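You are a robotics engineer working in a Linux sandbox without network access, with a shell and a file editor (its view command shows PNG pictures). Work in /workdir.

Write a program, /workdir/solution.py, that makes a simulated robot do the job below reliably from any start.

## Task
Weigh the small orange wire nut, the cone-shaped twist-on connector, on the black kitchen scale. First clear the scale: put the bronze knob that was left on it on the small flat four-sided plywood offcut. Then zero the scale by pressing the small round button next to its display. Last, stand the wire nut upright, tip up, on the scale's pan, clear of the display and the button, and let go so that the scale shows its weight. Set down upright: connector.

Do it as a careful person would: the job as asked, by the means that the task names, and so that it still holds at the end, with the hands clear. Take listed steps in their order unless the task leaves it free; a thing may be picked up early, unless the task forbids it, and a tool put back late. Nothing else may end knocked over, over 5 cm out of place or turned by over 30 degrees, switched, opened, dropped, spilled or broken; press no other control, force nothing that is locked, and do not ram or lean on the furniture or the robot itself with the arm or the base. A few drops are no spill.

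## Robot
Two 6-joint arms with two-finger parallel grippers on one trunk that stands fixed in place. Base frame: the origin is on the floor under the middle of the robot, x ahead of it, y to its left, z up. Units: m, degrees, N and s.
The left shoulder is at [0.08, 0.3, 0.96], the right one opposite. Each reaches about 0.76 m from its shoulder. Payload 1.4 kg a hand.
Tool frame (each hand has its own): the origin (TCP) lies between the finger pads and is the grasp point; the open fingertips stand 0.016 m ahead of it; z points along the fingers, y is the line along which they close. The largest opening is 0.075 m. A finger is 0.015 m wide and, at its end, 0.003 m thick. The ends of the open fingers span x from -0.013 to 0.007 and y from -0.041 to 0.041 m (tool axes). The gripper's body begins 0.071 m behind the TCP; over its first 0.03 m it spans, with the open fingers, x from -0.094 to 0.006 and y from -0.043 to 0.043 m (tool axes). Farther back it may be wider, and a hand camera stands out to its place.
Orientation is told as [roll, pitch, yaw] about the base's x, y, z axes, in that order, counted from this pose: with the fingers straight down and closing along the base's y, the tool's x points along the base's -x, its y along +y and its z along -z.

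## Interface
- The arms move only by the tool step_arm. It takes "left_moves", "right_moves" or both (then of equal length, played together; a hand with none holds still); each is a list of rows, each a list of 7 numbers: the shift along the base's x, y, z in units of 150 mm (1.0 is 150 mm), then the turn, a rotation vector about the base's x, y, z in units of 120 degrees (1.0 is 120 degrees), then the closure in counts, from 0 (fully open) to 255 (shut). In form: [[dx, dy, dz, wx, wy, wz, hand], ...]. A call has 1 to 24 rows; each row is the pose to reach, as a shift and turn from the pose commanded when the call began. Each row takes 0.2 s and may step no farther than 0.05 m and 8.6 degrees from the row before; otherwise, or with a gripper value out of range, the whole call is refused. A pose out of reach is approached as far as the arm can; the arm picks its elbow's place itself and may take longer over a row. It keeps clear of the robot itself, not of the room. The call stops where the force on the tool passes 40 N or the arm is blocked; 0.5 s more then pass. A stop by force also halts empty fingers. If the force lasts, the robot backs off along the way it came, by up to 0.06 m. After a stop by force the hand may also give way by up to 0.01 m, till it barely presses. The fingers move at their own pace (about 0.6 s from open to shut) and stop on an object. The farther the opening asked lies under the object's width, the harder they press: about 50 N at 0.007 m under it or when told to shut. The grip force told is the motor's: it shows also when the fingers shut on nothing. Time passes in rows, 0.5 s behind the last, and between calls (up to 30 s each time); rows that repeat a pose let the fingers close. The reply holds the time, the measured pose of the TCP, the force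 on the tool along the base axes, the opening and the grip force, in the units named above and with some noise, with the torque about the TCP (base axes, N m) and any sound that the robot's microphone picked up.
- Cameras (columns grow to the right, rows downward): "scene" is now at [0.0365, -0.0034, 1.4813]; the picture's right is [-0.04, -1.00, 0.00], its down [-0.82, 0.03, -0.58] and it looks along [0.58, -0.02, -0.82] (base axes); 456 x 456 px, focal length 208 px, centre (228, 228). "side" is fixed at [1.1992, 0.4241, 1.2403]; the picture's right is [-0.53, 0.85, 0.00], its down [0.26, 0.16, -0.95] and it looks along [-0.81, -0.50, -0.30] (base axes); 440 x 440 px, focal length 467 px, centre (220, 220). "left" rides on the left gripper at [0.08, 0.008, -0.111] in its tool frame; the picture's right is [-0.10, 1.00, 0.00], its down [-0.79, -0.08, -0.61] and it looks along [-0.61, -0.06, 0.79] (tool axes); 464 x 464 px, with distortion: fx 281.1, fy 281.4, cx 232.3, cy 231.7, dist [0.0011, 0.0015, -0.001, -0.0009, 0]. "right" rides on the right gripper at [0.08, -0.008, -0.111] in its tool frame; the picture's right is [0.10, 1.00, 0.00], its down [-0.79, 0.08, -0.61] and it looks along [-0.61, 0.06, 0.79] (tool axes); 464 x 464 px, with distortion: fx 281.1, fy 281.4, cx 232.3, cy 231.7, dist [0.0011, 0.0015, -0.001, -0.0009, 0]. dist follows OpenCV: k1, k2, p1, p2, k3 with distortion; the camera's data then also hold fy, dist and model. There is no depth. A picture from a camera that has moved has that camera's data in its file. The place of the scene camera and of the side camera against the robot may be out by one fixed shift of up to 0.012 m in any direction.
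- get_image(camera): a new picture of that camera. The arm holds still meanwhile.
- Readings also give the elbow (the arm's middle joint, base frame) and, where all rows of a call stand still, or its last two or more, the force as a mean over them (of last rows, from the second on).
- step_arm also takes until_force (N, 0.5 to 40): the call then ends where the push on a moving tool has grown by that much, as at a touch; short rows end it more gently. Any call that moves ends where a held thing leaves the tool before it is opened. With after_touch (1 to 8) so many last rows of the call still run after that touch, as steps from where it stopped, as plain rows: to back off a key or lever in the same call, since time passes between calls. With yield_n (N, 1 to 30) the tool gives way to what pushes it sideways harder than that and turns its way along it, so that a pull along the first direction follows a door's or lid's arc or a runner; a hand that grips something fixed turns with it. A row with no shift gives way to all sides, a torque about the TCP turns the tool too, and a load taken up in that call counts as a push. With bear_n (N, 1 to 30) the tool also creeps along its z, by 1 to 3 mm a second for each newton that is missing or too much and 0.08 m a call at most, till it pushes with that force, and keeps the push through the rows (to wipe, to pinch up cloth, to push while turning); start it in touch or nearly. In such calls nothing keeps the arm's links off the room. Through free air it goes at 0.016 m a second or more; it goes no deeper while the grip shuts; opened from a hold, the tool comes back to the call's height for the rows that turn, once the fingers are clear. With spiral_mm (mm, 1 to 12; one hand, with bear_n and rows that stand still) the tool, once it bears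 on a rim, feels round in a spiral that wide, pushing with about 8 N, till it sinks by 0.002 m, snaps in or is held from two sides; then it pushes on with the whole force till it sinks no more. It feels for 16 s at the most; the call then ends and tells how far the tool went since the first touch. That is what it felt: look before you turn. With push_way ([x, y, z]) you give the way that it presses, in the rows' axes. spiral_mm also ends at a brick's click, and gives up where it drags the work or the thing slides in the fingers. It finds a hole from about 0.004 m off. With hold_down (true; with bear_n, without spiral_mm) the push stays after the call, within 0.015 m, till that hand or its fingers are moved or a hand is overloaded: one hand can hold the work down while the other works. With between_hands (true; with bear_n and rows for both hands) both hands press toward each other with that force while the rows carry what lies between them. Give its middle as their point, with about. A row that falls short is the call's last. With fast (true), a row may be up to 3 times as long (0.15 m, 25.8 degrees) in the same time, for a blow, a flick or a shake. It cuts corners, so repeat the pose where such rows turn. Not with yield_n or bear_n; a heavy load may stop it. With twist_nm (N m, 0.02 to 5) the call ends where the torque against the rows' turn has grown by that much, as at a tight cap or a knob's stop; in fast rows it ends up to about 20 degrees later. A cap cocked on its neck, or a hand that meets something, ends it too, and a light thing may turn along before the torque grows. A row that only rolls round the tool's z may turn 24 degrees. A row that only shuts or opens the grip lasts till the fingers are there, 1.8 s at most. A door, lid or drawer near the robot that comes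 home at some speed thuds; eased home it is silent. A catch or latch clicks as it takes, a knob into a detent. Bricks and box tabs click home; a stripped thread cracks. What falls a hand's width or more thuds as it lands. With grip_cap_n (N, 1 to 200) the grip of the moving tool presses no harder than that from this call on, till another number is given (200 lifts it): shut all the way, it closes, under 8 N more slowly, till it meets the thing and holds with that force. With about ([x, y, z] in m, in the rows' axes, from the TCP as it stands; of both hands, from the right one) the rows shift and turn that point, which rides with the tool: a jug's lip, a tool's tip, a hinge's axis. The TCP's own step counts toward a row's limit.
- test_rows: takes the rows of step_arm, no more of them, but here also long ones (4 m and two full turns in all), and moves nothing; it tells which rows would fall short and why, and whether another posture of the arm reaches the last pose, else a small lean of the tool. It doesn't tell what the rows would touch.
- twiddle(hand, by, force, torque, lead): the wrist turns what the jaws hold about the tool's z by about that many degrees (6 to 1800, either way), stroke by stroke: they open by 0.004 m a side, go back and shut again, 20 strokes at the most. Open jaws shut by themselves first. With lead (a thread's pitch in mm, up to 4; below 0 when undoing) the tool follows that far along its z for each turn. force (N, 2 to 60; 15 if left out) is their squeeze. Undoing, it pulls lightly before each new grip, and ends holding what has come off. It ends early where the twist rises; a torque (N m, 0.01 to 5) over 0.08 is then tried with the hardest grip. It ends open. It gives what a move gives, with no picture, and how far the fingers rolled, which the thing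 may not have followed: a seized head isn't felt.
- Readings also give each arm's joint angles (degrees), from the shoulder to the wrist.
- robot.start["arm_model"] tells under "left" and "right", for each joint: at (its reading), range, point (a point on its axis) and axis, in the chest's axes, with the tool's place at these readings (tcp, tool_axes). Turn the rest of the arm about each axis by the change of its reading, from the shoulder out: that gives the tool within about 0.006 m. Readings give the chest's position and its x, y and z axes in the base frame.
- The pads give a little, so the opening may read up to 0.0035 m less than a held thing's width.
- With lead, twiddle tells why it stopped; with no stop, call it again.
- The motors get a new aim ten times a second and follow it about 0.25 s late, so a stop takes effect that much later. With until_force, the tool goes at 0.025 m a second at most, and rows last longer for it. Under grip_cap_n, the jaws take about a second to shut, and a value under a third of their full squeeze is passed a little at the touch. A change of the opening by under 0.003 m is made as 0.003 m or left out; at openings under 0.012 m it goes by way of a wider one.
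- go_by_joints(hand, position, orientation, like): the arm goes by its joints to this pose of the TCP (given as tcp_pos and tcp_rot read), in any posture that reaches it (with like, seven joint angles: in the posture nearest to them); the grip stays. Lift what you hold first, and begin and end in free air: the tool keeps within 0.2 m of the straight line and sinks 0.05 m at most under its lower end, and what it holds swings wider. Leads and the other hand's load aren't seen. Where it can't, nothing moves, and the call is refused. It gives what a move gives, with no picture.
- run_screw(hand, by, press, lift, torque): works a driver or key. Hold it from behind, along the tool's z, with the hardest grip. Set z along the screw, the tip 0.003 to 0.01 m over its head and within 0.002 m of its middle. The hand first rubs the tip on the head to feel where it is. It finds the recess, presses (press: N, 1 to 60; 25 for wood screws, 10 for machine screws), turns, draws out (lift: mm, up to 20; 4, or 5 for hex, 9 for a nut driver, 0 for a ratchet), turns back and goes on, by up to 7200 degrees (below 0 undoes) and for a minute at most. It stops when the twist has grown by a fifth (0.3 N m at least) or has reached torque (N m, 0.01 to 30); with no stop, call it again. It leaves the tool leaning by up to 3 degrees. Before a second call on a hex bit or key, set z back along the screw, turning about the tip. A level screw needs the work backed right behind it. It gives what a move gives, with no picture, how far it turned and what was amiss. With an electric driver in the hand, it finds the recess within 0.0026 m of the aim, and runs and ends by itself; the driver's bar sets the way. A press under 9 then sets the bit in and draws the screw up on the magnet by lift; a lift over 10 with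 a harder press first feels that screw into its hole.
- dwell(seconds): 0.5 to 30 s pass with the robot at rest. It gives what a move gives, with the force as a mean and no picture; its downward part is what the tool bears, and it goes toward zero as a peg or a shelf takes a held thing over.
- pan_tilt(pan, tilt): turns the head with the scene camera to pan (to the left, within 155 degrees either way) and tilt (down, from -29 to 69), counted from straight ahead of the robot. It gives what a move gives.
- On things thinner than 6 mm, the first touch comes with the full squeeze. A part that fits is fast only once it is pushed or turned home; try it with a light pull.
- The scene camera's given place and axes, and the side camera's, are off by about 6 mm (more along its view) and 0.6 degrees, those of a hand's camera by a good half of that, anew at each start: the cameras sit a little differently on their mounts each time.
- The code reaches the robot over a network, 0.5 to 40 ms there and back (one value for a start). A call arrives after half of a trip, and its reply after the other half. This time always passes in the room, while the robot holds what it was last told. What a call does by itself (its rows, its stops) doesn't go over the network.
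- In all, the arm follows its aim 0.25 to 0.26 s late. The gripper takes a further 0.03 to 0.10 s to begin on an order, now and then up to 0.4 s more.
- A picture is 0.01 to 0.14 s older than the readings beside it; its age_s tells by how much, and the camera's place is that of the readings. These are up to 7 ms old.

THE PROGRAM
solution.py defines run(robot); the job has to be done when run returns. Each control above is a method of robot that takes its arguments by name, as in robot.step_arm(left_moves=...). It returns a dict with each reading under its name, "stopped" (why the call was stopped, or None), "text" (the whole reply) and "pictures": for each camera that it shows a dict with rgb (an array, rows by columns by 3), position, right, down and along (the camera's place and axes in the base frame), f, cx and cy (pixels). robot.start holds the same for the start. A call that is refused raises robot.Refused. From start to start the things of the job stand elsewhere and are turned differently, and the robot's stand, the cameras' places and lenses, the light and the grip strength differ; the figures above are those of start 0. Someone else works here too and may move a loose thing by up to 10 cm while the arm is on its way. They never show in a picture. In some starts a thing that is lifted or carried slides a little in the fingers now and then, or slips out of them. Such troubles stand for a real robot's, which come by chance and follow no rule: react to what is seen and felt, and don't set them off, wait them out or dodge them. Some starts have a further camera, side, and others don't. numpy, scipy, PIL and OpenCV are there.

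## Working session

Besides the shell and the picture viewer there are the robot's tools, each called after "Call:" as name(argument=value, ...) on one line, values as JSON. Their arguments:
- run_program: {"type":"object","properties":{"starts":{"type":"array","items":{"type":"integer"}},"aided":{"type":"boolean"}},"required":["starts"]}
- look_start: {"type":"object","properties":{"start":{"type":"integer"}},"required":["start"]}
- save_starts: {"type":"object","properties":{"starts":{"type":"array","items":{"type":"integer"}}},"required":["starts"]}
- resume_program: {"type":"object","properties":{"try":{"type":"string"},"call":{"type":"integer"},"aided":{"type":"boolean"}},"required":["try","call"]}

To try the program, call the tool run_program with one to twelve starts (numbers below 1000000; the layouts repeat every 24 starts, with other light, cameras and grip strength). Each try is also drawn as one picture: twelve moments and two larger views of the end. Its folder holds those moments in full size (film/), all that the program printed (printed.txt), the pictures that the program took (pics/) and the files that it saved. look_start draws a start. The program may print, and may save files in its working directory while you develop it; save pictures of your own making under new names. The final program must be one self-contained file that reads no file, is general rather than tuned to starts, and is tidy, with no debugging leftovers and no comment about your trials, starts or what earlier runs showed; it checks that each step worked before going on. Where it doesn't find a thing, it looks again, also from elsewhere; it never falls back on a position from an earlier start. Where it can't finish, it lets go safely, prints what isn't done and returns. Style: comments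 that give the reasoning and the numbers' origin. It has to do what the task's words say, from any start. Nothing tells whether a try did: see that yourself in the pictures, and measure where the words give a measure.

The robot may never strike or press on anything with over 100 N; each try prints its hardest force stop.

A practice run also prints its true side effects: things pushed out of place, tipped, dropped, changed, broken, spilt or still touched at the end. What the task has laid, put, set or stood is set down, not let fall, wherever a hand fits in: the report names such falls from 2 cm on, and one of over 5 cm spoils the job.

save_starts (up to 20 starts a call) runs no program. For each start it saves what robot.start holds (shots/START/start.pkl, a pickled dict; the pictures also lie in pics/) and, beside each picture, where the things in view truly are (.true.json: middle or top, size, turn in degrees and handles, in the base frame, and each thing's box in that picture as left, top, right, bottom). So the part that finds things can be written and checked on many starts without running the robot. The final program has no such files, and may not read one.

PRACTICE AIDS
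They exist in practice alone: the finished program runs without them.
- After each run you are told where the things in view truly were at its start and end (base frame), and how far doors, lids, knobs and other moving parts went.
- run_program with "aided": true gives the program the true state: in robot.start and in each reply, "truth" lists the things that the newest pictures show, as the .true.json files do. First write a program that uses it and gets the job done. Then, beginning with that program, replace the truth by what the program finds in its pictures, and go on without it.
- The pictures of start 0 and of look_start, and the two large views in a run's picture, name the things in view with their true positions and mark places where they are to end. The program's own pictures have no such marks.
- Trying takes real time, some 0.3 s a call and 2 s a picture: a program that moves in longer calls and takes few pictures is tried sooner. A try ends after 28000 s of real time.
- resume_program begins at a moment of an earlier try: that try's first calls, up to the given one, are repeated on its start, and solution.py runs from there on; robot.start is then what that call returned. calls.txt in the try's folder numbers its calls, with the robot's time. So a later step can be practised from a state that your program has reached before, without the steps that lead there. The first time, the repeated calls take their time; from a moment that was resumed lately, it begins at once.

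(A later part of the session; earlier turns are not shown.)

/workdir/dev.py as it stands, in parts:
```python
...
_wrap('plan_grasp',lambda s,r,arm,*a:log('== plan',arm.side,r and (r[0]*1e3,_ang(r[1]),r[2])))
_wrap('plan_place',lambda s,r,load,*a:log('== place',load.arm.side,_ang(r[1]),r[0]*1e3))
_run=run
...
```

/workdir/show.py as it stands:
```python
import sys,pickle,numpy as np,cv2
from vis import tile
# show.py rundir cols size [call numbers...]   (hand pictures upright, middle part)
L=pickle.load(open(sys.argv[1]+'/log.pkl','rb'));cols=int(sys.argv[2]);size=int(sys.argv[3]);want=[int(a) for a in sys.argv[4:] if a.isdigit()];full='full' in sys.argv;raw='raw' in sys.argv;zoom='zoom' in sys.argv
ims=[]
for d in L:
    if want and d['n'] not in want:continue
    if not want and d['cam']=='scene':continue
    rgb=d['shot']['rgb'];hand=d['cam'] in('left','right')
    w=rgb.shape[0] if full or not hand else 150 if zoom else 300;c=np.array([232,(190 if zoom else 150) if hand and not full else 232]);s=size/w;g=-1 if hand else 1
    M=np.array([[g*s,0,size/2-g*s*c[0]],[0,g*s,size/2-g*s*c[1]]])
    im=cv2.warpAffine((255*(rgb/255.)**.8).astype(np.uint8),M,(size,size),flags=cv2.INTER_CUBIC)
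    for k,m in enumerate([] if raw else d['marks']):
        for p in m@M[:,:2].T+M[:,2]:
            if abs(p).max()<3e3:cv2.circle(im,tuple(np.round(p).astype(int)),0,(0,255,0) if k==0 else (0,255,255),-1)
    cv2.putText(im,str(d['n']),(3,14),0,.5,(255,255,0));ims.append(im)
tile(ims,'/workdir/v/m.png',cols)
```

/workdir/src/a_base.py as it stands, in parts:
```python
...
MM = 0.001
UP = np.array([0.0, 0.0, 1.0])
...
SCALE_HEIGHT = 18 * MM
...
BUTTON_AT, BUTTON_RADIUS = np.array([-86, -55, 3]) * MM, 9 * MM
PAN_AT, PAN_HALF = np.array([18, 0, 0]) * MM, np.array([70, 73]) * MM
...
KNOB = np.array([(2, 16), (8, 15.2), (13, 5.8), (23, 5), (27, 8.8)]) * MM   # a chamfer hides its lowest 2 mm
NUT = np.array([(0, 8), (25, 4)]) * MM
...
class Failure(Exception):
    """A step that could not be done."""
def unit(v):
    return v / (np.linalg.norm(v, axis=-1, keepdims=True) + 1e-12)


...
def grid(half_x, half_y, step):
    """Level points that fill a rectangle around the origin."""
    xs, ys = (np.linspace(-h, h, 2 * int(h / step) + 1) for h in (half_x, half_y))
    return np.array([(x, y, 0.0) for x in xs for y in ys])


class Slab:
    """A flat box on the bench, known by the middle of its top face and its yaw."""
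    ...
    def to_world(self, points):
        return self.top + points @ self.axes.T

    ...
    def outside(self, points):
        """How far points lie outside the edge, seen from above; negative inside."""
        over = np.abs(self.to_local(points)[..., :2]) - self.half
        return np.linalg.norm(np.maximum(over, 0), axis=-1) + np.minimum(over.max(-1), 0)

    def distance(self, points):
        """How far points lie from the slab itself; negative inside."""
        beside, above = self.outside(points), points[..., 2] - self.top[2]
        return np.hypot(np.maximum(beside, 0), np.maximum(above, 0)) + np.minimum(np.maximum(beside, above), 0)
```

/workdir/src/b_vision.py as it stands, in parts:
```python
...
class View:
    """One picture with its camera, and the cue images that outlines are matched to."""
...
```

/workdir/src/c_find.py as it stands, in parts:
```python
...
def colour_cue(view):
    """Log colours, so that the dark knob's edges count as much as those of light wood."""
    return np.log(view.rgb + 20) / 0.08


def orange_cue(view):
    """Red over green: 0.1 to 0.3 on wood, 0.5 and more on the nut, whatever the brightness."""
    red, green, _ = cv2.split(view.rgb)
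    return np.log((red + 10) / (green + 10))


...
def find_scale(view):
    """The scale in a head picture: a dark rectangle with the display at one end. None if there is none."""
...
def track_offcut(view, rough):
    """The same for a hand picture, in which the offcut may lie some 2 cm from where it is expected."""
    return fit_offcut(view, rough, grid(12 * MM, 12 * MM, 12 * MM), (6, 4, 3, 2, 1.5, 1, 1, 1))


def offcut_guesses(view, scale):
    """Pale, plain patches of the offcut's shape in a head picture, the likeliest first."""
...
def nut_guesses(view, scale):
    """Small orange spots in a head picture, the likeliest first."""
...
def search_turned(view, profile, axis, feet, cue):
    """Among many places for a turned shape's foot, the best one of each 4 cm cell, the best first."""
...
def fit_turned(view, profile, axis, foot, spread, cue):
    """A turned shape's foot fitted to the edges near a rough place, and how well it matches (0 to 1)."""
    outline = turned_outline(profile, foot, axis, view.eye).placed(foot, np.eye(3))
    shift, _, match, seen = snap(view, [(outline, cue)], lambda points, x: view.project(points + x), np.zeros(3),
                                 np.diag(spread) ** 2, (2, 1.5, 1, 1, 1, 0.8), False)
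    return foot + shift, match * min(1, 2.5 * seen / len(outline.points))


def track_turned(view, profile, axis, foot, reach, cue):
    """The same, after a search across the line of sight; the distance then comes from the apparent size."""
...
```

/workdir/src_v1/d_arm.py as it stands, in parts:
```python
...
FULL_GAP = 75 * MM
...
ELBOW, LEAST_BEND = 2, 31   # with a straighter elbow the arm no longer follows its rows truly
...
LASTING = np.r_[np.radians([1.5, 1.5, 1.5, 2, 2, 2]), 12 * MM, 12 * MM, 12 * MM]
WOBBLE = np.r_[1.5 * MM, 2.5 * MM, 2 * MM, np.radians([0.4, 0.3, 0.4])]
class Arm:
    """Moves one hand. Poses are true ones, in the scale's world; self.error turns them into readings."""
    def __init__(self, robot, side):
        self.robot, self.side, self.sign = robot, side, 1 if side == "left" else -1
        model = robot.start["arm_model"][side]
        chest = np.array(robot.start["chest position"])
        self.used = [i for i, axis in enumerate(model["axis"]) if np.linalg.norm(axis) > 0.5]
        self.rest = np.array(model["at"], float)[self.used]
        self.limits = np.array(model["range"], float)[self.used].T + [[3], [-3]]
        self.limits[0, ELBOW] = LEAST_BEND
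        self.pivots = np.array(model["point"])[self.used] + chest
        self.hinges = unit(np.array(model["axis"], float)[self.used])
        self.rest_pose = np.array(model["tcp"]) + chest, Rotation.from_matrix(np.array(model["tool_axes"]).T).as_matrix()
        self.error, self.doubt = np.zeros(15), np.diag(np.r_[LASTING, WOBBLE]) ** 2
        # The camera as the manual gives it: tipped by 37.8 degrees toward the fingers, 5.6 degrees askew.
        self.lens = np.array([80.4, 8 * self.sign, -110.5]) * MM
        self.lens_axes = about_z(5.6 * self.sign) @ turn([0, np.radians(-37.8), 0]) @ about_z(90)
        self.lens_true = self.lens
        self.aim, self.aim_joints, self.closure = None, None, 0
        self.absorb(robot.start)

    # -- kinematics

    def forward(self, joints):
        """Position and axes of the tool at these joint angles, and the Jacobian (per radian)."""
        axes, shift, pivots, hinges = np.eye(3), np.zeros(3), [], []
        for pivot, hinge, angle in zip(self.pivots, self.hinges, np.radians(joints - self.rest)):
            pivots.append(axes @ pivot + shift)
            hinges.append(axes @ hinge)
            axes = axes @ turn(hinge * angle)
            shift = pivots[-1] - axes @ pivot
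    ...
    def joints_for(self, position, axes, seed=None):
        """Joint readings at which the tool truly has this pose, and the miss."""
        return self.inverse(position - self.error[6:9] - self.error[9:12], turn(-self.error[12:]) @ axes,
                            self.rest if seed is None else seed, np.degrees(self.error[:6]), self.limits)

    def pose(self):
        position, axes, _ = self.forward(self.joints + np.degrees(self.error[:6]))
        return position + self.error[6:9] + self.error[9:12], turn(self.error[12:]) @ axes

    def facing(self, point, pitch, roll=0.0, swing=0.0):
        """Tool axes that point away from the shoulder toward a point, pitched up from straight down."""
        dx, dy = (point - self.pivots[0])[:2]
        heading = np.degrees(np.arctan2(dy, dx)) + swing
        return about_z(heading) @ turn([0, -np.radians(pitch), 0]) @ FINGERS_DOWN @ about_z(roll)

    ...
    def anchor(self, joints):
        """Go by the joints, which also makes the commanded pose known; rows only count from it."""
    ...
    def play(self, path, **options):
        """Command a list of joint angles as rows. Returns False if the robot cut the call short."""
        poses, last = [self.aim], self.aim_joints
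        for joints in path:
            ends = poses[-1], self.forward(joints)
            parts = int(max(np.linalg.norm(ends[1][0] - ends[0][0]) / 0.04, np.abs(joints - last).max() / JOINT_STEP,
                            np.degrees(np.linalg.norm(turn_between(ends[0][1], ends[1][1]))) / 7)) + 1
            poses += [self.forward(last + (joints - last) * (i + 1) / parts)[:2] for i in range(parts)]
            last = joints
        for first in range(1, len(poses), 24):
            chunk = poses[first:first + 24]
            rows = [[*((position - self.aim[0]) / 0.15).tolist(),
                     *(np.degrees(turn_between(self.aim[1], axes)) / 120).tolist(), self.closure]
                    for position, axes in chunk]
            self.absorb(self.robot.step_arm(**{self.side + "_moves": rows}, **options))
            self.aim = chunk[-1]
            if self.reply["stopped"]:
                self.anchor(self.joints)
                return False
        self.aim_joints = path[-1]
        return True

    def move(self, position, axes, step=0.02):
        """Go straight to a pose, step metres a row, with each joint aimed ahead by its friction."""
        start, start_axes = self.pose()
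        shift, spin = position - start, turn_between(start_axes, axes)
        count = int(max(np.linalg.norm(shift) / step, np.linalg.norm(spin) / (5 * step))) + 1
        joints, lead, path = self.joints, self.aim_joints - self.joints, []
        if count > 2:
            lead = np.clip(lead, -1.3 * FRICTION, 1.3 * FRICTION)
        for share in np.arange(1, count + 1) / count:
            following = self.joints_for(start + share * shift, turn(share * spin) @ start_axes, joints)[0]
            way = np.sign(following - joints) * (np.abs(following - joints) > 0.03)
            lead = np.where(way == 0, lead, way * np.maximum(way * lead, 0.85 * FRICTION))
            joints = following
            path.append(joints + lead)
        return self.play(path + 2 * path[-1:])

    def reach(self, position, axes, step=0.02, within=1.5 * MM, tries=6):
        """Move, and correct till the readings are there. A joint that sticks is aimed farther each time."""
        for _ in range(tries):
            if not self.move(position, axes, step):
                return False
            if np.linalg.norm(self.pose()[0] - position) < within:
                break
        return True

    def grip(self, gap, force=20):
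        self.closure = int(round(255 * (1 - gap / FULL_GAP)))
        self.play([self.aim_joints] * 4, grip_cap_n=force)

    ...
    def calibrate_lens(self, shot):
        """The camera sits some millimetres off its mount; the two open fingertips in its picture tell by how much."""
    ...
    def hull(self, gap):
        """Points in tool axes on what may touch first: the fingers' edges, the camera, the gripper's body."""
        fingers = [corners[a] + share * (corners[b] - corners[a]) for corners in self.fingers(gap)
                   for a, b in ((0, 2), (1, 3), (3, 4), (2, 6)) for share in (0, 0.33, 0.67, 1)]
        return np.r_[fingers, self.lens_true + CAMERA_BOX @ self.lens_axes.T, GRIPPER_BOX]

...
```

```bash
cd /workdir && sed -n '/^look 6[0-9]/,$p' runs/012_start10/dev.txt | cut -c1-150 | head -24; python show.py runs/012_start10 3 400 66 69 78 full
```

```text
look 61 l tcp [631.8 196.4 914.1] corr [-13.3  20.7   4.5] [ 2.4 -1.9  0.6] m 0.08 n 32 gap 33.0
   track nut [639.4 194.6 878.5] m 0.74 ERR [2.2 4.2 3.3]
reach 63 l [635.  195.4 903.5] err [-1 -1  2] [ 0  0 -1] elbow 69 Fz 0.6 gap 33.0
look 64 l tcp [635.1 195.6 902.1] corr [-13.1  20.7   4.6] [ 2.4 -1.8  0.6] m 0.15 n 30 gap 33.0
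   track nut [638.6 194.6 879.1] m 0.72 ERR [1.5 4.2 4. ]
== place left pitch 52 beta 0 [647.9  34.4 893.6]
== carry 
  TRUTH 66 nut [631. 174. 920.] tilt 0 yaw -42.0
reach 66 l [624.9 197.8 931.4] err [-1  0 -1] elbow 70 Fz -0.6 gap 10.0
look 67 l tcp [624.3 198.1 930.3] corr [-13.5  20.6   4.4] [ 2.4 -1.8  0.7] m 0.19 n 34 gap 10.0
   track nut [626.9 197.3 906.6] m 0.68 ERR [1.7 3.9 3.5]
  TRUTH 68 nut [645.  15. 919.] tilt 4 yaw -56.0
reach 68 l [638.9  38.5 931.1] err [ 0 -2  1] elbow 42 Fz -1.3 gap 10.0
look 69 l tcp [639.4  36.5 931.8] corr [-10.6  19.8   5.5] [ 1.9 -2.3  0.8] m 0.20 n 104 gap 10.0
   track nut [642.8  34.1 908.4] m 0.66 ERR [2.1 0.  6.2]
  TRUTH 70 nut [651.  13. 917.] tilt 5 yaw -56.0
  TRUTH 71 nut [650.  13. 911.] tilt 3 yaw -56.0
reach 72 l [644.2  36.1 921.1] err [3 1 8] [ 1 -2  2] [2 0 3] elbow 41 Fz 0.3 gap 10.0
reach 74 l [644.2  36.1 914.1] err [ 2 -2 10] [4 0 9] elbow 43 Fz 0.8 gap 10.0
== release 
look 78 l tcp [ 534.9   87.  1014.3] corr [-12.2  18.3   1.9] [ 2.2 -2.4  0.2] m 0.79 n 164 gap 34.0
   spot nut [649.5  30.4 893.8] m 0.63 ERR [ 1.5 -0.   0.7]
cpu 13.867405043 wall 264.7994647026062
```

View /workdir/v/m.png

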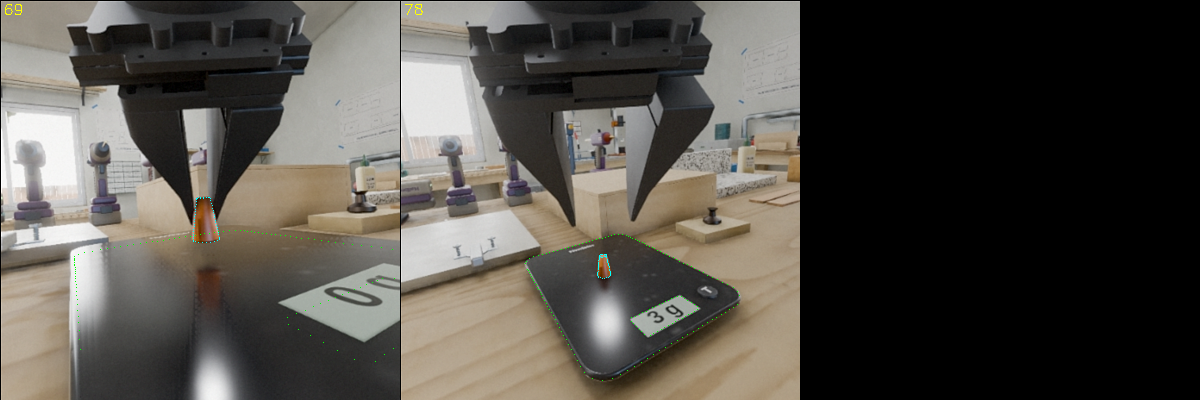

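```bash
cd /workdir && python - <<'E'
def sub(f,a,b):
    s=open(f).read();assert s.count(a)==1,(f,a,s.count(a));open(f,'w').write(s.replace(a,b))
sub('src/c_find.py','''def orange_cue(view):''','''def knob_cue(view):
    """The same without smooth changes, for the lamp's glare on the pan is as big and round as the knob."""
    colours = colour_cue(view)
    return 1.5 * (colours - cv2.GaussianBlur(colours, (0, 0), 5))


def orange_cue(view):''')
sub('src/a_base.py','''    def distance(self, points):''','''    def hides(self, points, eye):
        """Which points lie behind the slab's top face, seen from the eye."""
        share = (self.top[2] - points[:, 2:]) / (eye[2] - points[:, 2:])
        return (share[:, 0] > 0.01) & (self.outside(points + share * (eye - points)) < 0)

    def distance(self, points):''')
f='src/d_arm.py'
sub(f,'''        self.error, self.doubt = np.zeros(15), np.diag(np.r_[LASTING, WOBBLE]) ** 2
''','''        self.forget_error()
''')
sub(f,'''    # -- kinematics
''','''    def forget_error(self):
        self.error, self.doubt = np.zeros(15), np.diag(np.r_[LASTING, WOBBLE]) ** 2

    # -- kinematics
''')
sub(f,'''rows. Returns False if the robot cut the call short."""''','''rows, each well within the robot's limits for a row."""''')
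sub(f,'''            if self.reply["stopped"]:
                self.anchor(self.joints)
                return False
        self.aim_joints = path[-1]
        return True
''','''            why = self.reply["stopped"]
            if why:
                self.anchor(self.joints)
                raise Failure(f"the {self.side} arm was stopped: {why}")
        self.aim_joints = path[-1]
''')
sub(f,'''        return self.play(path + 2 * path[-1:])''','''        self.play(path + 2 * path[-1:])''')
sub(f,'''            if not self.move(position, axes, step):
                return False
            if np.linalg.norm(self.pose()[0] - position) < within:
                break
        return True
''','''            self.move(position, axes, step)
            if np.linalg.norm(self.pose()[0] - position) < within:
                break
''')
sub(f,'step=0.02, within=1.5 * MM, tries=6):','step, within, tries=3):')
E
cat > src/e_job.py <<'E'
# ---------------------------------------------------------------- the job

class Thing:
    """A loose thing: its shape, the cue that shows it best, and the ways to take it."""

    def __init__(self, name, profile, cue, hold, openings, tilts):
        self.name, self.profile, self.cue = name, profile, cue
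        self.hold, self.openings, self.tilts = hold, openings, tilts


THE_KNOB = Thing("knob", KNOB, knob_cue, 24 * MM, (40 * MM,), (0,))
THE_NUT = Thing("wire nut", NUT, nut_cue, 21 * MM, (34 * MM, 25 * MM), (0, 15, 30, 40))
PAD = np.array([0, 0, 6]) * MM          # where a thing is held, in tool axes: 10 mm behind the fingertips
FINGERTIP = np.array([7, 0, 16]) * MM   # the lowest corner of the shut fingers
HOVER = 38 * MM                         # this far above a grasp, the whole hand passes over knob and nut
MATCH = 0.4
NEAR_PAN = np.array([-35, -40, 0]) * MM  # a place on the pan that both arms reach
ATTEMPTS = 7


def lifted(position, axes, height):
    """A hand's place raised, and drawn back a little so that the elbow needn't stretch for it."""
    return position + height * (UP - 0.4 * unit(axes[:, 2] * [1, 1, 0]))


class Load:
    """A thing in a hand, with its foot and axis in tool axes."""

    def __init__(self, arm, thing, foot, axis):
        self.arm, self.thing, self.taken_at = arm, thing, arm.pose()
        position, axes = self.taken_at
        # The pads bring it into the middle and square to them.
        self.foot, self.axis = (foot - position) @ axes * [1, 0, 1], unit(axis @ axes * [1, 0, 1])

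    def held(self):
        return self.arm.gap > 4 * MM

    def where(self):
        position, axes = self.arm.pose()
        return position + axes @ self.foot, axes @ self.axis

    def check(self, view):
        """Notice if it has slid in the fingers, or out of them."""
        if not self.held():
            raise Failure(f"the {self.thing.name} has slipped out of the fingers")
        (foot, axis), (position, axes) = self.where(), self.arm.pose()
        foot, match = track_turned(view, self.thing.profile, axis, foot, 8 * MM, self.thing.cue(view))
        if match > MATCH - 0.05:
            self.foot = (foot - position) @ axes * [1, 0, 1]


class Job:
    def __init__(self, robot):
        self.robot = robot
        self.left, self.right = self.arms = Arm(robot, "left"), Arm(robot, "right")
        self.scale = self.offcut = self.head_view = self.load = None
        self.surveys, self.last_seen = 0, {}
        for arm in self.arms:
            arm.calibrate_lens(robot.start["pictures"][arm.side])
            raised = arm.pose()[0] + [-0.01, 0, 0.1]
            arm.anchor(arm.joints_for(raised, arm.facing(raised, 10))[0])

    # -- the room

    def park(self, arm):
        """Out of the head camera's way, clear of everything on the bench."""
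        place = np.array([0.42, 0.47 * arm.sign, 1.05])
        if np.linalg.norm(arm.pose()[0] - place) > 0.06:
            arm.move(place, arm.facing(place, 25), 0.035)

    def survey(self):
        for arm in self.arms:
            self.park(arm)
        for _ in HEAD_POSES:
            pan, tilt = HEAD_POSES[self.surveys % len(HEAD_POSES)]
            self.surveys += 1
            self.robot.pan_tilt(pan=pan, tilt=tilt)
            self.head_view = View(self.robot.get_image(camera="scene")["pictures"]["scene"])
            scale = find_scale(self.head_view)
            if scale:
                break
        else:
            raise Failure("the scale is nowhere to be seen")
        # As long as the scale stays put, so does all that has been measured against it.
        if not self.scale or np.linalg.norm((scale.top - self.scale.top)[:2]) > 20 * MM or abs(scale.yaw - self.scale.yaw) > 4:
            self.scale = scale
            for arm in self.arms:
                arm.forget_error()

    def slabs(self):
        return [slab for slab in (self.scale, self.offcut) if slab]

    def on_ground(self, points):
        """The points put down on what lies under them."""
        height = self.scale.top[2] - SCALE_HEIGHT
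        for slab in self.slabs():
            height = np.where(slab.outside(points) < 0, slab.top[2], height)
        return points + (height - points[..., 2])[..., None] * UP

    def clearance(self, points):
        bench = self.scale.top[2] - SCALE_HEIGHT
        return min(points[:, 2].min() - bench, *(slab.distance(points).min() for slab in self.slabs()))

    def cheapest(self, arm, options, limit):
        """The best of (cost, position, axes, gap, ...), counting tight room and a stretched elbow as costs.

        None if nothing costs less than the limit.
        """
        rated, best = [], None
        for option in options:
            cost, position, axes, gap = option[:4]
            room = self.clearance(position + arm.hull(gap) @ axes.T)
            rated.append((cost + (max(0, 7 * MM - room) / (3 * MM)) ** 2, option))
        for cost, option in sorted(rated, key=lambda item: item[0]):
            if cost >= limit:
                break
            joints, miss = arm.joints_for(*option[1:3])
            cost += (max(0, 50 - joints[ELBOW]) / 14) ** 2
            if miss < 0.1 * MM and cost < limit:
                best, limit = option[1:], cost
        return best

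    # -- looking

    def look(self, arm, lost=False):
        """A hand picture. With a good view of the scale, it has to agree with the scale's known place."""
        view = arm.look(self.scale, lost)
        if view.match < 0.45 and view.seen > 90 and view.eye[2] > self.scale.top[2] + 0.05:
            self.robot.dwell(seconds=1)     # the links may not have come to rest yet
            view = arm.look(self.scale, lost=True)
            if view.match < 0.3:
                arm.forget_error()
                raise Failure("the scale is not where it was seen")
        return view

    def overlook(self, arm, point, swing=0):
        """A hand picture from where all within 13 cm of the point shows below the fingertips."""
        options = []
        for pitch, back in product(range(40, 62, 3), (0.125, 0.15, 0.18, 0.22)):
            axes = arm.facing(point, pitch, 0, swing)
            position = point - back * unit(axes[:, 2] * [1, 1, 0]) + 0.125 * UP
            options.append((pitch / 10 + back * 10, position, axes, FULL_GAP))
        plan = self.cheapest(arm, options, 20)
        if not plan:
            raise Failure("the arm can't get near enough for a look")
        arm.move(*plan[:2], 0.03)
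        return self.look(arm, lost=True)

    def take_bearings(self, arm):
        view = self.overlook(arm, self.scale.top)
        if view.match < 0.5:
            arm.forget_error()
            raise Failure("the scale is not where it was seen")

    def find_offcut(self):
        self.offcut = None
        for rough in offcut_guesses(self.head_view, self.scale):
            offcut, match = track_offcut(self.overlook(self.right, rough.top), rough)
            if match > 0.55:
                self.offcut = offcut
                return
        raise Failure("the offcut is nowhere to be seen")

    def spot(self, view, thing, around):
        """The best match for the thing within 13.5 cm of a point: that takes in the whole scale."""
        feet = around + grid(0.135, 0.135, 2 * MM)
        feet = self.on_ground(feet[np.linalg.norm(feet - around, axis=1) <= 0.135])
        for slab in self.slabs():   # else a thing on a slab also passes for one on the bench behind it
            feet = feet[~slab.hides(feet, view.eye)]
        cue = thing.cue(view)
        rough = search_turned(view, thing.profile, UP, feet, 1.5 * cv2.GaussianBlur(cue, (0, 0), 1))
        return max((fit_turned(view, thing.profile, UP, foot, (5 * MM, 5 * MM, 3 * MM), cue) for foot in rough[:6]),
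                   key=lambda fit: fit[1])

    def find(self, arm, thing, places):
        """Look at each of the places, and if need be again from the left and from the right."""
        for swing, place in product((0, 20, -20), places):
            foot, match = self.spot(self.overlook(arm, place, swing), thing, place)
            if match > MATCH:
                self.last_seen[thing] = foot
                return foot
        raise Failure(f"the {thing.name} is nowhere to be seen")

    # -- handling

    def plan_grasp(self, arm, thing, foot, limit):
        foot, options = self.on_ground(foot), []
        for pitch, tilt, swing in product(range(38, 72, 2), thing.tilts, (0, 20, -20)):
            if tilt < pitch - 20:
                roll = arm.sign * np.degrees(np.arcsin(np.sin(np.radians(tilt)) / np.sin(np.radians(pitch))))
                axes = arm.facing(foot, pitch, roll, swing)
                for higher, gap in product((0, 3, 6), thing.openings):
                    cost = abs(pitch - 48) / 20 + tilt / 8 + abs(swing) / 20 + higher / 4 + (gap < thing.openings[0])
                    options.append((cost, foot + (thing.hold + higher * MM) * UP - axes @ PAD, axes, gap))
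        plan = self.cheapest(arm, options, limit)
        return plan and (plan[0] - foot, *plan[1:])

    def close_in(self, arm, thing, foot, offset, axes, heights):
        """Come down to foot + offset by stages, with a look at the thing after each."""
        for height in heights:
            arm.reach(lifted(foot + offset, axes, height), axes, 0.02 if height >= HOVER else 0.008, 2 * MM + height / 8)
            view = self.look(arm)
            foot, match = track_turned(view, thing.profile, UP, foot, 12 * MM, thing.cue(view))
            if match < MATCH - 0.05:
                raise Failure(f"the {thing.name} is no longer where it was seen")
            if height == heights[-1] and np.linalg.norm(lifted(foot + offset, axes, height) - arm.pose()[0]) < 3 * MM:
                break
        return foot

    def withdraw(self, arm):
        position, axes = arm.pose()
        arm.move(lifted(position, axes, 0.045), axes, 0.012)

    def pick(self, arm, thing, foot, plan):
        if not plan:
            raise Failure(f"the {thing.name} is out of reach")
        offset, axes, gap = plan
        arm.grip(gap)
        foot = self.close_in(arm, thing, foot, offset, axes, (HOVER, 12 * MM, 0, 0, 0))
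        self.load = Load(arm, thing, foot, UP)
        arm.grip(0)
        if not self.load.held():
            raise Failure(f"the fingers have missed the {thing.name}")

    def plan_place(self, spots):
        load, options = self.load, []
        for (cost, spot), pitch in product(spots, range(34, 64, 2)):
            axes = load.arm.facing(spot, pitch)
            lean = np.degrees(np.arccos(min(1, axes[2] @ load.axis)))
            options.append((cost + (lean / 5) ** 2, spot - axes @ load.foot, axes, 30 * MM, spot))
        plan = self.cheapest(load.arm, options, 40)
        if not plan:
            raise Failure(f"the place for the {load.thing.name} is out of reach")
        return plan[3], plan[1]

    def carry(self, spot, axes):
        """Bring the load over a spot, just clear of scale and offcut. Returns a picture from there."""
        load, arm, level = self.load, self.load.arm, self.scale.top[2] + 14 * MM
        for place, turned in ((load.where()[0], arm.pose()[1]), (spot, axes)):
            arm.reach(lifted(place - turned @ load.foot, turned, level - place[2]), turned, 0.012, 4 * MM)
            view = self.look(arm)
            load.check(view)
        return view

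    def set_down(self, position, axes):
        """The soft arm, aimed 3 mm too low, presses with about 1 N: the load stands before it's let go."""
        arm = self.load.arm
        arm.reach(position + 4 * MM * UP, axes, 0.005, 2.5 * MM)
        arm.reach(position - 3 * MM * UP, axes, 0.003, 1.5 * MM, tries=2)
        self.release()

    def release(self):
        load, self.load = self.load, None
        self.last_seen[load.thing] = self.on_ground(load.where()[0])
        load.arm.grip(34 * MM)
        self.withdraw(load.arm)

    def drag_knob(self, foot):
        """Pull a knob that is too far to be gripped nearer, with the flat of a finger on its top."""
        arm = min(self.arms, key=lambda arm: np.linalg.norm(foot - arm.pivots[0]))
        if arm is self.left:
            self.park(self.right)
            self.take_bearings(arm)
        options = []
        for pitch, depth in product((70, 74, 78), (8 * MM, 12 * MM, 16 * MM)):
            axes = arm.facing(foot, pitch, 74 * arm.sign)
            options.append(((depth - 8 * MM) / (3 * MM) + (78 - pitch) / 16, foot + 33 * MM * UP - depth * axes[:, 2], axes, 0))
        plan = self.cheapest(arm, options, 15)
        if not plan or self.scale.outside(foot) > 0:
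            raise Failure("the knob is out of reach")
        offset, axes = plan[0] - foot, plan[1]
        arm.grip(0)
        foot = self.close_in(arm, THE_KNOB, foot, offset, axes, (HOVER, 8 * MM, 8 * MM, 8 * MM))
        pressed, way = foot + offset - 9 * MM * UP, self.scale.to_world(NEAR_PAN) - foot
        way = unit(way * [1, 1, 0]) * min(np.linalg.norm(way), 0.1)
        arm.reach(pressed, axes, 0.004, 1.5 * MM, tries=2)
        arm.move(pressed + way, axes, 0.005)
        self.withdraw(arm)
        if arm is self.left:
            self.overlook(arm, self.scale.top)
            self.park(arm)

    def back_off(self):
        """After a trouble: what is still in a hand goes back to where it was taken, and low hands rise."""
        if self.load and self.load.held():
            position, axes = self.load.taken_at
            height = max(0, self.load.arm.pose()[0][2] - position[2])
            self.load.arm.move(position + height * UP, axes, 0.012)
            self.set_down(position, axes)
        elif self.load:
            self.release()
        for arm in self.arms:
            for _ in range(3):
                if self.scale and arm.pose()[0][2] < self.scale.top[2] + 0.08:
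                    self.withdraw(arm)

    # -- the three steps; each begins with a fresh look, so that it can be begun again

    def clear_scale(self):
        arm = self.right
        self.survey()
        self.take_bearings(arm)
        self.find_offcut()
        places = [self.scale.top, self.last_seen.get(THE_KNOB, (self.scale.top + self.offcut.top) / 2)]
        foot = self.find(arm, THE_KNOB, places)
        if self.offcut.outside(foot) > -12 * MM:
            for _ in range(3):
                plan = self.plan_grasp(arm, THE_KNOB, foot, 4)
                if plan:
                    break
                self.drag_knob(foot)
                foot = self.find(arm, THE_KNOB, places)
            self.pick(arm, THE_KNOB, foot, plan)
            spot, axes = self.plan_place([(0, self.offcut.top)])
            self.offcut, match = track_offcut(self.carry(spot, axes), self.offcut)
            if match < 0.45:
                raise Failure("the offcut is no longer where it was seen")
            self.set_down(self.offcut.top - axes @ self.load.foot, axes)
            if self.offcut.outside(self.find(arm, THE_KNOB, [self.offcut.top])) > -12 * MM:
                raise Failure("the knob does not stand on the offcut")

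    def tare(self):
        arm, button = self.right, self.scale.to_world(BUTTON_AT)
        self.take_bearings(arm)
        options = [(abs(pitch - 36) / 10, lifted(button - axes @ FINGERTIP, axes, 0.03), axes, 0)
                   for pitch in range(30, 56, 2) for axes in [arm.facing(button, pitch)]]
        plan = self.cheapest(arm, options, 10)
        if not plan:
            raise Failure("the button is out of reach")
        axes = plan[1]
        touch = button - axes @ FINGERTIP
        arm.grip(0)
        arm.move(*plan[:2])
        for depth in (4 * MM, 9 * MM, 15 * MM):
            for _ in range(2):
                self.look(arm)
                arm.reach(touch + 12 * MM * UP, axes, 0.006, 2.5 * MM)
            arm.move(touch - depth * UP, axes, 0.003)
            clicked = "click" in arm.reply["text"]
            arm.move(*plan[:2], 0.01)
            if clicked:
                return
        raise Failure("the button did not click")

    def weigh(self):
        arm = self.left
        self.survey()
        self.take_bearings(arm)
        pan = Slab(self.scale.to_world(PAN_AT), self.scale.yaw, PAN_HALF)
        foot = self.find(arm, THE_NUT, nut_guesses(self.head_view, self.scale) + [self.last_seen.get(THE_NUT, pan.top)])
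        if pan.outside(foot) > -15 * MM:
            self.pick(arm, THE_NUT, foot, self.plan_grasp(arm, THE_NUT, foot, 15))
            spot, axes = self.plan_place([((np.linalg.norm(at) / (30 * MM)) ** 2, pan.to_world(at))
                                          for at in grid(45 * MM, 45 * MM, 15 * MM)])
            self.carry(spot, axes)
            self.set_down(spot - axes @ self.load.foot, axes)
            if pan.outside(self.find(arm, THE_NUT, [spot])) > -15 * MM:
                raise Failure("the wire nut does not stand on the pan")


HEAD_POSES = (0, 45), (0, 45), (12, 50), (-12, 40)


def run(robot):
    job = Job(robot)
    steps = [("put the knob on the offcut", job.clear_scale), ("zero the scale", job.tare),
             ("stand the wire nut on the pan", job.weigh)]
    troubles = 0
    while steps and troubles < ATTEMPTS:
        try:
            job.back_off()
            steps[0][1]()
            steps, troubles = steps[1:], 0
        except (Failure, robot.Refused) as trouble:
            print(f"Trying to {steps[0][0]}: {trouble}.")
            troubles += 1
    for name, _ in steps:
        print(f"Not done: {name}.")
    job.back_off()
    for arm in job.arms:
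        job.park(arm)
E
sed -i "s/_wrap('plan_place',lambda s,r,load,\*a:log('== place',load.arm.side,/_wrap('plan_place',lambda s,r,*a:log('== place',s.load.arm.side,/" dev.py && ./build.sh && echo ok
```

```text
ok
```

Call:
run_program(starts=[36,38,41,45,46,47], aided=true)

```text
start 36: the program ran to its end; ended at 170 s after 95 calls; force stops 0; side effects: none; picture: runs/013_start36/film.png
truly, at the start (base frame, m): bronze cabinet knob middle [0.619, -0.004, 0.911], turned -25.0 degrees; plywood offcut middle [0.598, -0.257, 0.889], turned 96.0 degrees; kitchen scale tare button middle [0.564, -0.005, 0.899], slid to -0.0 (shut 0.0, open 0.002); wire connector middle [0.614, 0.156, 0.892], turned 95.0 degrees; kitchen scale pan top [0.668, 0.05, 0.898], turned -90.0 degrees; shelf support clip middle [0.66, 0.31, 0.886], turned 90.0 degrees; kitchen scale middle [0.65, 0.05, 0.889], turned -90.0 degrees; cedar shim middle [0.71, -0.53, 0.883], turned 88.0 degrees; cedar shim middle [0.76, -0.53, 0.883], turned 93.0 degrees; third hinge screw middle [0.83, 0.406, 0.912], slid to 0.0 (shut 0.0, open 0.014)
truly, at the end (base frame, m): bronze cabinet knob middle [0.596, -0.259, 0.911], turned -41.0 degrees; plywood offcut middle [0.598, -0.257, 0.889], turned 96.0 degrees; kitchen scale tare button middle [0.564, -0.005, 0.899], slid to -0.0 (shut 0.0, open 0.002); wire connector middle [0.654, 0.048, 0.91], turned 87.0 degrees; kitchen scale pan top [0.668, 0.05, 0.898], turned -90.0 degrees; shelf support clip middle [0.66, 0.31, 0.886], turned 90.0 degrees; cedar shim middle [0.71, -0.53, 0.883], turned 88.0 degrees; vise crank handle middle [0.401, -0.83, 0.959], turned to 0.0 degrees (shut 0.0, open 2880.0); cedar shim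 middle [0.76, -0.53, 0.883], turned 93.0 degrees; vise sliding jaw middle [0.517, -0.83, 0.96], slid to 0.0 (shut 0.0, open 0.048); flat marking pencil middle [0.77, 0.682, 0.883], turned 98.0 degrees
truly, parts that move: kitchen scale tare button slides from 0 (shut) to 2 (open) mm: -0 at the start, -0 to 1.9 on the way, -0 at the end; third hinge screw slides from 0 (shut) to 14 (open) mm: 0 at the start, 0 to 0 on the way, 0 at the end; fourth hinge screw slides from 0 (shut) to 14 (open) mm: 14 at the start, 14 to 14 on the way, 14 at the end; vise crank handle turns from 0 (shut) to 2880 (open) degrees: 0 at the start, 0 to 0 on the way, 0 at the end; vise sliding jaw slides from 0 (shut) to 48 (open) mm: 0 at the start, 0 to 0 on the way, 0 at the end; first hinge screw slides from 0 (shut) to 14 (open) mm: 0 at the start, 0 to 0 on the way, 0 at the end; second hinge screw slides from 0 (shut) to 14 (open) mm: 0 at the start, 0 to 0 on the way, 0 at the end
Trying to put the knob on the offcut: the knob is no longer where it was seen.

start 38: the program ran to its end; ended at 146 s after 86 calls; force stops 0; side effects: none; picture: runs/013_start38/film.png
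truly, at the start (base frame, m): bronze cabinet knob middle [0.656, -0.038, 0.911], turned -155.0 degrees; plywood offcut middle [0.571, -0.35, 0.889], turned -160.0 degrees; kitchen scale tare button middle [0.564, -0.105, 0.899], slid to -0.0 (shut 0.0, open 0.002); wire connector middle [0.722, 0.247, 0.892], turned 108.0 degrees; kitchen scale pan top [0.668, -0.05, 0.898], turned -90.0 degrees; shelf support clip middle [0.66, 0.21, 0.886], turned 90.0 degrees; kitchen scale middle [0.65, -0.05, 0.889], turned -90.0 degrees; third hinge screw middle [0.83, 0.306, 0.912], slid to 0.0 (shut 0.0, open 0.014); cedar shim middle [0.71, -0.63, 0.883], turned 88.0 degrees
truly, at the end (base frame, m): bronze cabinet knob middle [0.585, -0.341, 0.911], turned 176.0 degrees; plywood offcut middle [0.571, -0.35, 0.889], turned -160.0 degrees; kitchen scale tare button middle [0.564, -0.105, 0.899], slid to -0.0 (shut 0.0, open 0.002); wire connector middle [0.651, -0.036, 0.91], turned 83.0 degrees; kitchen scale pan top [0.668, -0.05, 0.898], turned -90.0 degrees; cedar shim middle [0.71, -0.63, 0.883], turned 88.0 degrees; cedar shim middle [0.76, -0.63, 0.883], turned 93.0 degrees; shelf support clip middle [0.66, 0.21, 0.886], turned 90.0 degrees; flat marking pencil middle [0.77, 0.582, 0.883], turned 98.0 degrees; marking awl middle [0.824, 0.56, 0.894], turned 94.0 degrees
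truly, parts that move: kitchen scale tare button slides from 0 (shut) to 2 (open) mm: -0 at the start, -0 to 2 on the way, -0 at the end; third hinge screw slides from 0 (shut) to 14 (open) mm: 0 at the start, 0 to 0 on the way, 0 at the end; first hinge screw slides from 0 (shut) to 14 (open) mm: 0 at the start, 0 to 0 on the way, 0 at the end; second hinge screw slides from 0 (shut) to 14 (open) mm: 0 at the start, 0 to 0 on the way, 0 at the end; first dowel slides from 0 (shut) to 16 (open) mm: 0 at the start, 0 to 0 on the way, 0 at the end; fourth hinge screw slides from 0 (shut) to 14 (open) mm: 14 at the start, 14 to 14 on the way, 14 at the end

start 41: the program ran to its end; ended at 471 s after 286 calls; force stops 0; side effects: none; picture: runs/013_start41/film.png
truly, at the start (base frame, m): bronze cabinet knob middle [0.765, 0.023, 0.911], turned 77.0 degrees; plywood offcut middle [0.63, -0.139, 0.889], turned 123.0 degrees; kitchen scale tare button middle [0.614, -0.005, 0.899], slid to -0.0 (shut 0.0, open 0.002); wire connector middle [0.794, 0.314, 0.892], turned -121.0 degrees; kitchen scale pan top [0.718, 0.05, 0.898], turned -90.0 degrees; shelf support clip middle [0.71, 0.31, 0.886], turned 90.0 degrees; kitchen scale middle [0.7, 0.05, 0.889], turned -90.0 degrees; cedar shim middle [0.76, -0.53, 0.883], turned 88.0 degrees
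truly, at the end (base frame, m): bronze cabinet knob middle [0.635, -0.137, 0.911], turned 65.0 degrees; plywood offcut middle [0.63, -0.139, 0.889], turned 123.0 degrees; kitchen scale tare button middle [0.614, -0.005, 0.899], slid to -0.0 (shut 0.0, open 0.002); wire connector middle [0.706, 0.048, 0.91], turned 173.0 degrees; kitchen scale pan top [0.718, 0.05, 0.898], turned -90.0 degrees; shelf support clip middle [0.71, 0.31, 0.886], turned 90.0 degrees; vise crank handle middle [0.451, -0.83, 0.959], turned to 0.0 degrees (shut 0.0, open 2880.0); cedar shim middle [0.76, -0.53, 0.883], turned 88.0 degrees; vise sliding jaw middle [0.567, -0.83, 0.96], slid to 0.0 (shut 0.0, open 0.048); cedar shim middle [0.81, -0.53, 0.883], turned 93.0 degrees
truly, parts that move: kitchen scale tare button slides from 0 (shut) to 2 (open) mm: -0 at the start, -0 to 0.9 on the way, -0 at the end; vise crank handle turns from 0 (shut) to 2880 (open) degrees: 0 at the start, 0 to 0 on the way, 0 at the end; vise sliding jaw slides from 0 (shut) to 48 (open) mm: 0 at the start, 0 to 0 on the way, 0 at the end; first hinge screw slides from 0 (shut) to 14 (open) mm: 0 at the start, 0 to 0 on the way, 0 at the end; second hinge screw slides from 0 (shut) to 14 (open) mm: 0 at the start, 0 to 0 on the way, 0 at the end; third hinge screw slides from 0 (shut) to 14 (open) mm: 0 at the start, 0 to 0 on the way, 0 at the end; fourth hinge screw slides from 0 (shut) to 14 (open) mm: 14 at the start, 14 to 14 on the way, 14 at the end; first dowel slides from 0 (shut) to 16 (open) mm: 0 at the start, 0 to 0 on the way, 0 at the end
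Trying to zero the scale: the button did not click.
Trying to zero the scale: the button did not click.
Trying to zero the scale: the button did not click.
Trying to zero the scale: the button did not click.
Trying to stand the wire nut on the pan: the wire nut is no longer where it was seen.
Trying to stand the wire nut on the pan: the fingers have missed the wire nut.
Trying to stand the wire nut on the pan: the fingers have missed the wire nut.

start 45: the program ran to its end; ended at 188 s after 97 calls; force stops 0; side effects: none; picture: runs/013_start45/film.png
truly, at the start (base frame, m): bronze cabinet knob middle [0.665, 0.064, 0.911], turned 134.0 degrees; plywood offcut middle [0.676, -0.165, 0.889], turned 136.0 degrees; kitchen scale tare button middle [0.564, -0.005, 0.899], slid to -0.0 (shut 0.0, open 0.002); wire connector middle [0.625, 0.325, 0.892], turned 30.0 degrees; kitchen scale pan top [0.668, 0.05, 0.898], turned -90.0 degrees; shelf support clip middle [0.66, 0.31, 0.886], turned 90.0 degrees; kitchen scale middle [0.65, 0.05, 0.889], turned -90.0 degrees; cedar shim middle [0.71, -0.53, 0.883], turned 88.0 degrees; cedar shim middle [0.76, -0.53, 0.883], turned 93.0 degrees; second hinge screw middle [0.83, 0.214, 0.912], slid to 0.0 (shut 0.0, open 0.014)
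truly, at the end (base frame, m): bronze cabinet knob middle [0.677, -0.165, 0.911], turned 104.0 degrees; plywood offcut middle [0.676, -0.165, 0.889], turned 136.0 degrees; kitchen scale tare button middle [0.564, -0.005, 0.899], slid to -0.0 (shut 0.0, open 0.002); wire connector middle [0.65, 0.064, 0.91], turned 7.0 degrees; kitchen scale pan top [0.668, 0.05, 0.898], turned -90.0 degrees; shelf support clip middle [0.66, 0.31, 0.886], turned 90.0 degrees; cedar shim middle [0.71, -0.53, 0.883], turned 88.0 degrees; vise crank handle middle [0.401, -0.83, 0.959], turned to 0.0 degrees (shut 0.0, open 2880.0); vise sliding jaw middle [0.517, -0.83, 0.96], slid to 0.0 (shut 0.0, open 0.048); cedar shim middle [0.76, -0.53, 0.883], turned 93.0 degrees; flat marking pencil middle [0.77, 0.682, 0.883], turned 98.0 degrees
truly, parts that move: kitchen scale tare button slides from 0 (shut) to 2 (open) mm: -0 at the start, -0 to 0.5 on the way, -0 at the end; second hinge screw slides from 0 (shut) to 14 (open) mm: 0 at the start, 0 to 0 on the way, 0 at the end; vise crank handle turns from 0 (shut) to 2880 (open) degrees: 0 at the start, 0 to 0 on the way, 0 at the end; vise sliding jaw slides from 0 (shut) to 48 (open) mm: 0 at the start, 0 to 0 on the way, 0 at the end; first hinge screw slides from 0 (shut) to 14 (open) mm: 0 at the start, 0 to 0 on the way, 0 at the end; third hinge screw slides from 0 (shut) to 14 (open) mm: 0 at the start, 0 to 0 on the way, 0 at the end; fourth hinge screw slides from 0 (shut) to 14 (open) mm: 14 at the start, 14 to 14 on the way, 14 at the end
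Trying to put the knob on the offcut: the knob is no longer where it was seen.

start 46: the program ran to its end; ended at 135 s after 76 calls; force stops 0; side effects: none; picture: runs/013_start46/film.png
truly, at the start (base frame, m): bronze cabinet knob middle [0.638, -0.008, 0.911], turned -132.0 degrees; plywood offcut middle [0.609, -0.262, 0.889], turned 9.0 degrees; kitchen scale tare button middle [0.564, -0.055, 0.899], slid to -0.0 (shut 0.0, open 0.002); wire connector middle [0.642, 0.186, 0.892], turned -27.0 degrees; kitchen scale pan top [0.668, 0.0, 0.898], turned -90.0 degrees; shelf support clip middle [0.66, 0.26, 0.886], turned 90.0 degrees; kitchen scale middle [0.65, 0.0, 0.889], turned -90.0 degrees; cedar shim middle [0.71, -0.58, 0.883], turned 88.0 degrees; third hinge screw middle [0.83, 0.356, 0.912], slid to 0.0 (shut 0.0, open 0.014); cedar shim middle [0.76, -0.58, 0.883], turned 93.0 degrees; fourth hinge screw middle [0.83, 0.404, 0.898], slid to 0.014 (shut 0.0, open 0.014)
truly, at the end (base frame, m): bronze cabinet knob middle [0.606, -0.265, 0.911], turned -155.0 degrees; plywood offcut middle [0.609, -0.262, 0.889], turned 9.0 degrees; kitchen scale tare button middle [0.564, -0.055, 0.899], slid to -0.0 (shut 0.0, open 0.002); wire connector middle [0.636, 0.014, 0.91], turned -42.0 degrees; kitchen scale pan top [0.668, 0.0, 0.898], turned -90.0 degrees; cedar shim middle [0.71, -0.58, 0.883], turned 88.0 degrees; shelf support clip middle [0.66, 0.26, 0.886], turned 90.0 degrees; cedar shim middle [0.76, -0.58, 0.883], turned 93.0 degrees; flat marking pencil middle [0.77, 0.632, 0.883], turned 98.0 degrees; vise sliding jaw middle [0.517, -0.88, 0.96], slid to 0.0 (shut 0.0, open 0.048); fourth hinge screw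 middle [0.83, 0.404, 0.898], slid to 0.014 (shut 0.0, open 0.014); third hinge screw middle [0.83, 0.356, 0.912], slid to 0.0 (shut 0.0, open 0.014); marking awl middle [0.824, 0.61, 0.894], turned 94.0 degrees
truly, parts that move: kitchen scale tare button slides from 0 (shut) to 2 (open) mm: -0 at the start, -0 to 1.3 on the way, -0 at the end; third hinge screw slides from 0 (shut) to 14 (open) mm: 0 at the start, 0 to 0 on the way, 0 at the end; fourth hinge screw slides from 0 (shut) to 14 (open) mm: 14 at the start, 14 to 14 on the way, 14 at the end; vise sliding jaw slides from 0 (shut) to 48 (open) mm: 0 at the start, 0 to 0 on the way, 0 at the end; first hinge screw slides from 0 (shut) to 14 (open) mm: 0 at the start, 0 to 0 on the way, 0 at the end; second hinge screw slides from 0 (shut) to 14 (open) mm: 0 at the start, 0 to 0 on the way, 0 at the end

start 47: the program ran to its end; ended at 148 s after 81 calls; force stops 0; side effects: none; picture: runs/013_start47/film.png
truly, at the start (base frame, m): bronze cabinet knob middle [0.668, -0.034, 0.911], turned 145.0 degrees; plywood offcut middle [0.519, -0.236, 0.889], turned 10.0 degrees; kitchen scale tare button middle [0.564, -0.055, 0.899], slid to -0.0 (shut 0.0, open 0.002); wire connector middle [0.614, 0.158, 0.892], turned 141.0 degrees; kitchen scale pan top [0.668, 0.0, 0.898], turned -90.0 degrees; shelf support clip middle [0.66, 0.26, 0.886], turned 90.0 degrees; kitchen scale middle [0.65, 0.0, 0.889], turned -90.0 degrees; cedar shim middle [0.71, -0.58, 0.883], turned 88.0 degrees; cedar shim middle [0.76, -0.58, 0.883], turned 93.0 degrees
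truly, at the end (base frame, m): bronze cabinet knob middle [0.518, -0.239, 0.911], turned 129.0 degrees; plywood offcut middle [0.519, -0.236, 0.889], turned 10.0 degrees; kitchen scale tare button middle [0.564, -0.055, 0.899], slid to -0.0 (shut 0.0, open 0.002); wire connector middle [0.636, 0.015, 0.91], turned 130.0 degrees; kitchen scale pan top [0.668, 0.0, 0.898], turned -90.0 degrees; cedar shim middle [0.71, -0.58, 0.883], turned 88.0 degrees; shelf support clip middle [0.66, 0.26, 0.886], turned 90.0 degrees; cedar shim middle [0.76, -0.58, 0.883], turned 93.0 degrees; flat marking pencil middle [0.77, 0.632, 0.883], turned 98.0 degrees; vise sliding jaw middle [0.517, -0.88, 0.96], slid to 0.0 (shut 0.0, open 0.048)
truly, parts that move: kitchen scale tare button slides from 0 (shut) to 2 (open) mm: -0 at the start, -0 to 1.1 on the way, -0 at the end; vise crank handle turns from 0 (shut) to 2880 (open) degrees: 0 at the start, 0 to 0 on the way, 0 at the end; vise sliding jaw slides from 0 (shut) to 48 (open) mm: 0 at the start, 0 to 0 on the way, 0 at the end; first hinge screw slides from 0 (shut) to 14 (open) mm: 0 at the start, 0 to 0 on the way, 0 at the end; second hinge screw slides from 0 (shut) to 14 (open) mm: 0 at the start, 0 to 0 on the way, 0 at the end; third hinge screw slides from 0 (shut) to 14 (open) mm: 0 at the start, 0 to 0 on the way, 0 at the end; fourth hinge screw slides from 0 (shut) to 14 (open) mm: 14 at the start, 14 to 14 on the way, 14 at the end
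```

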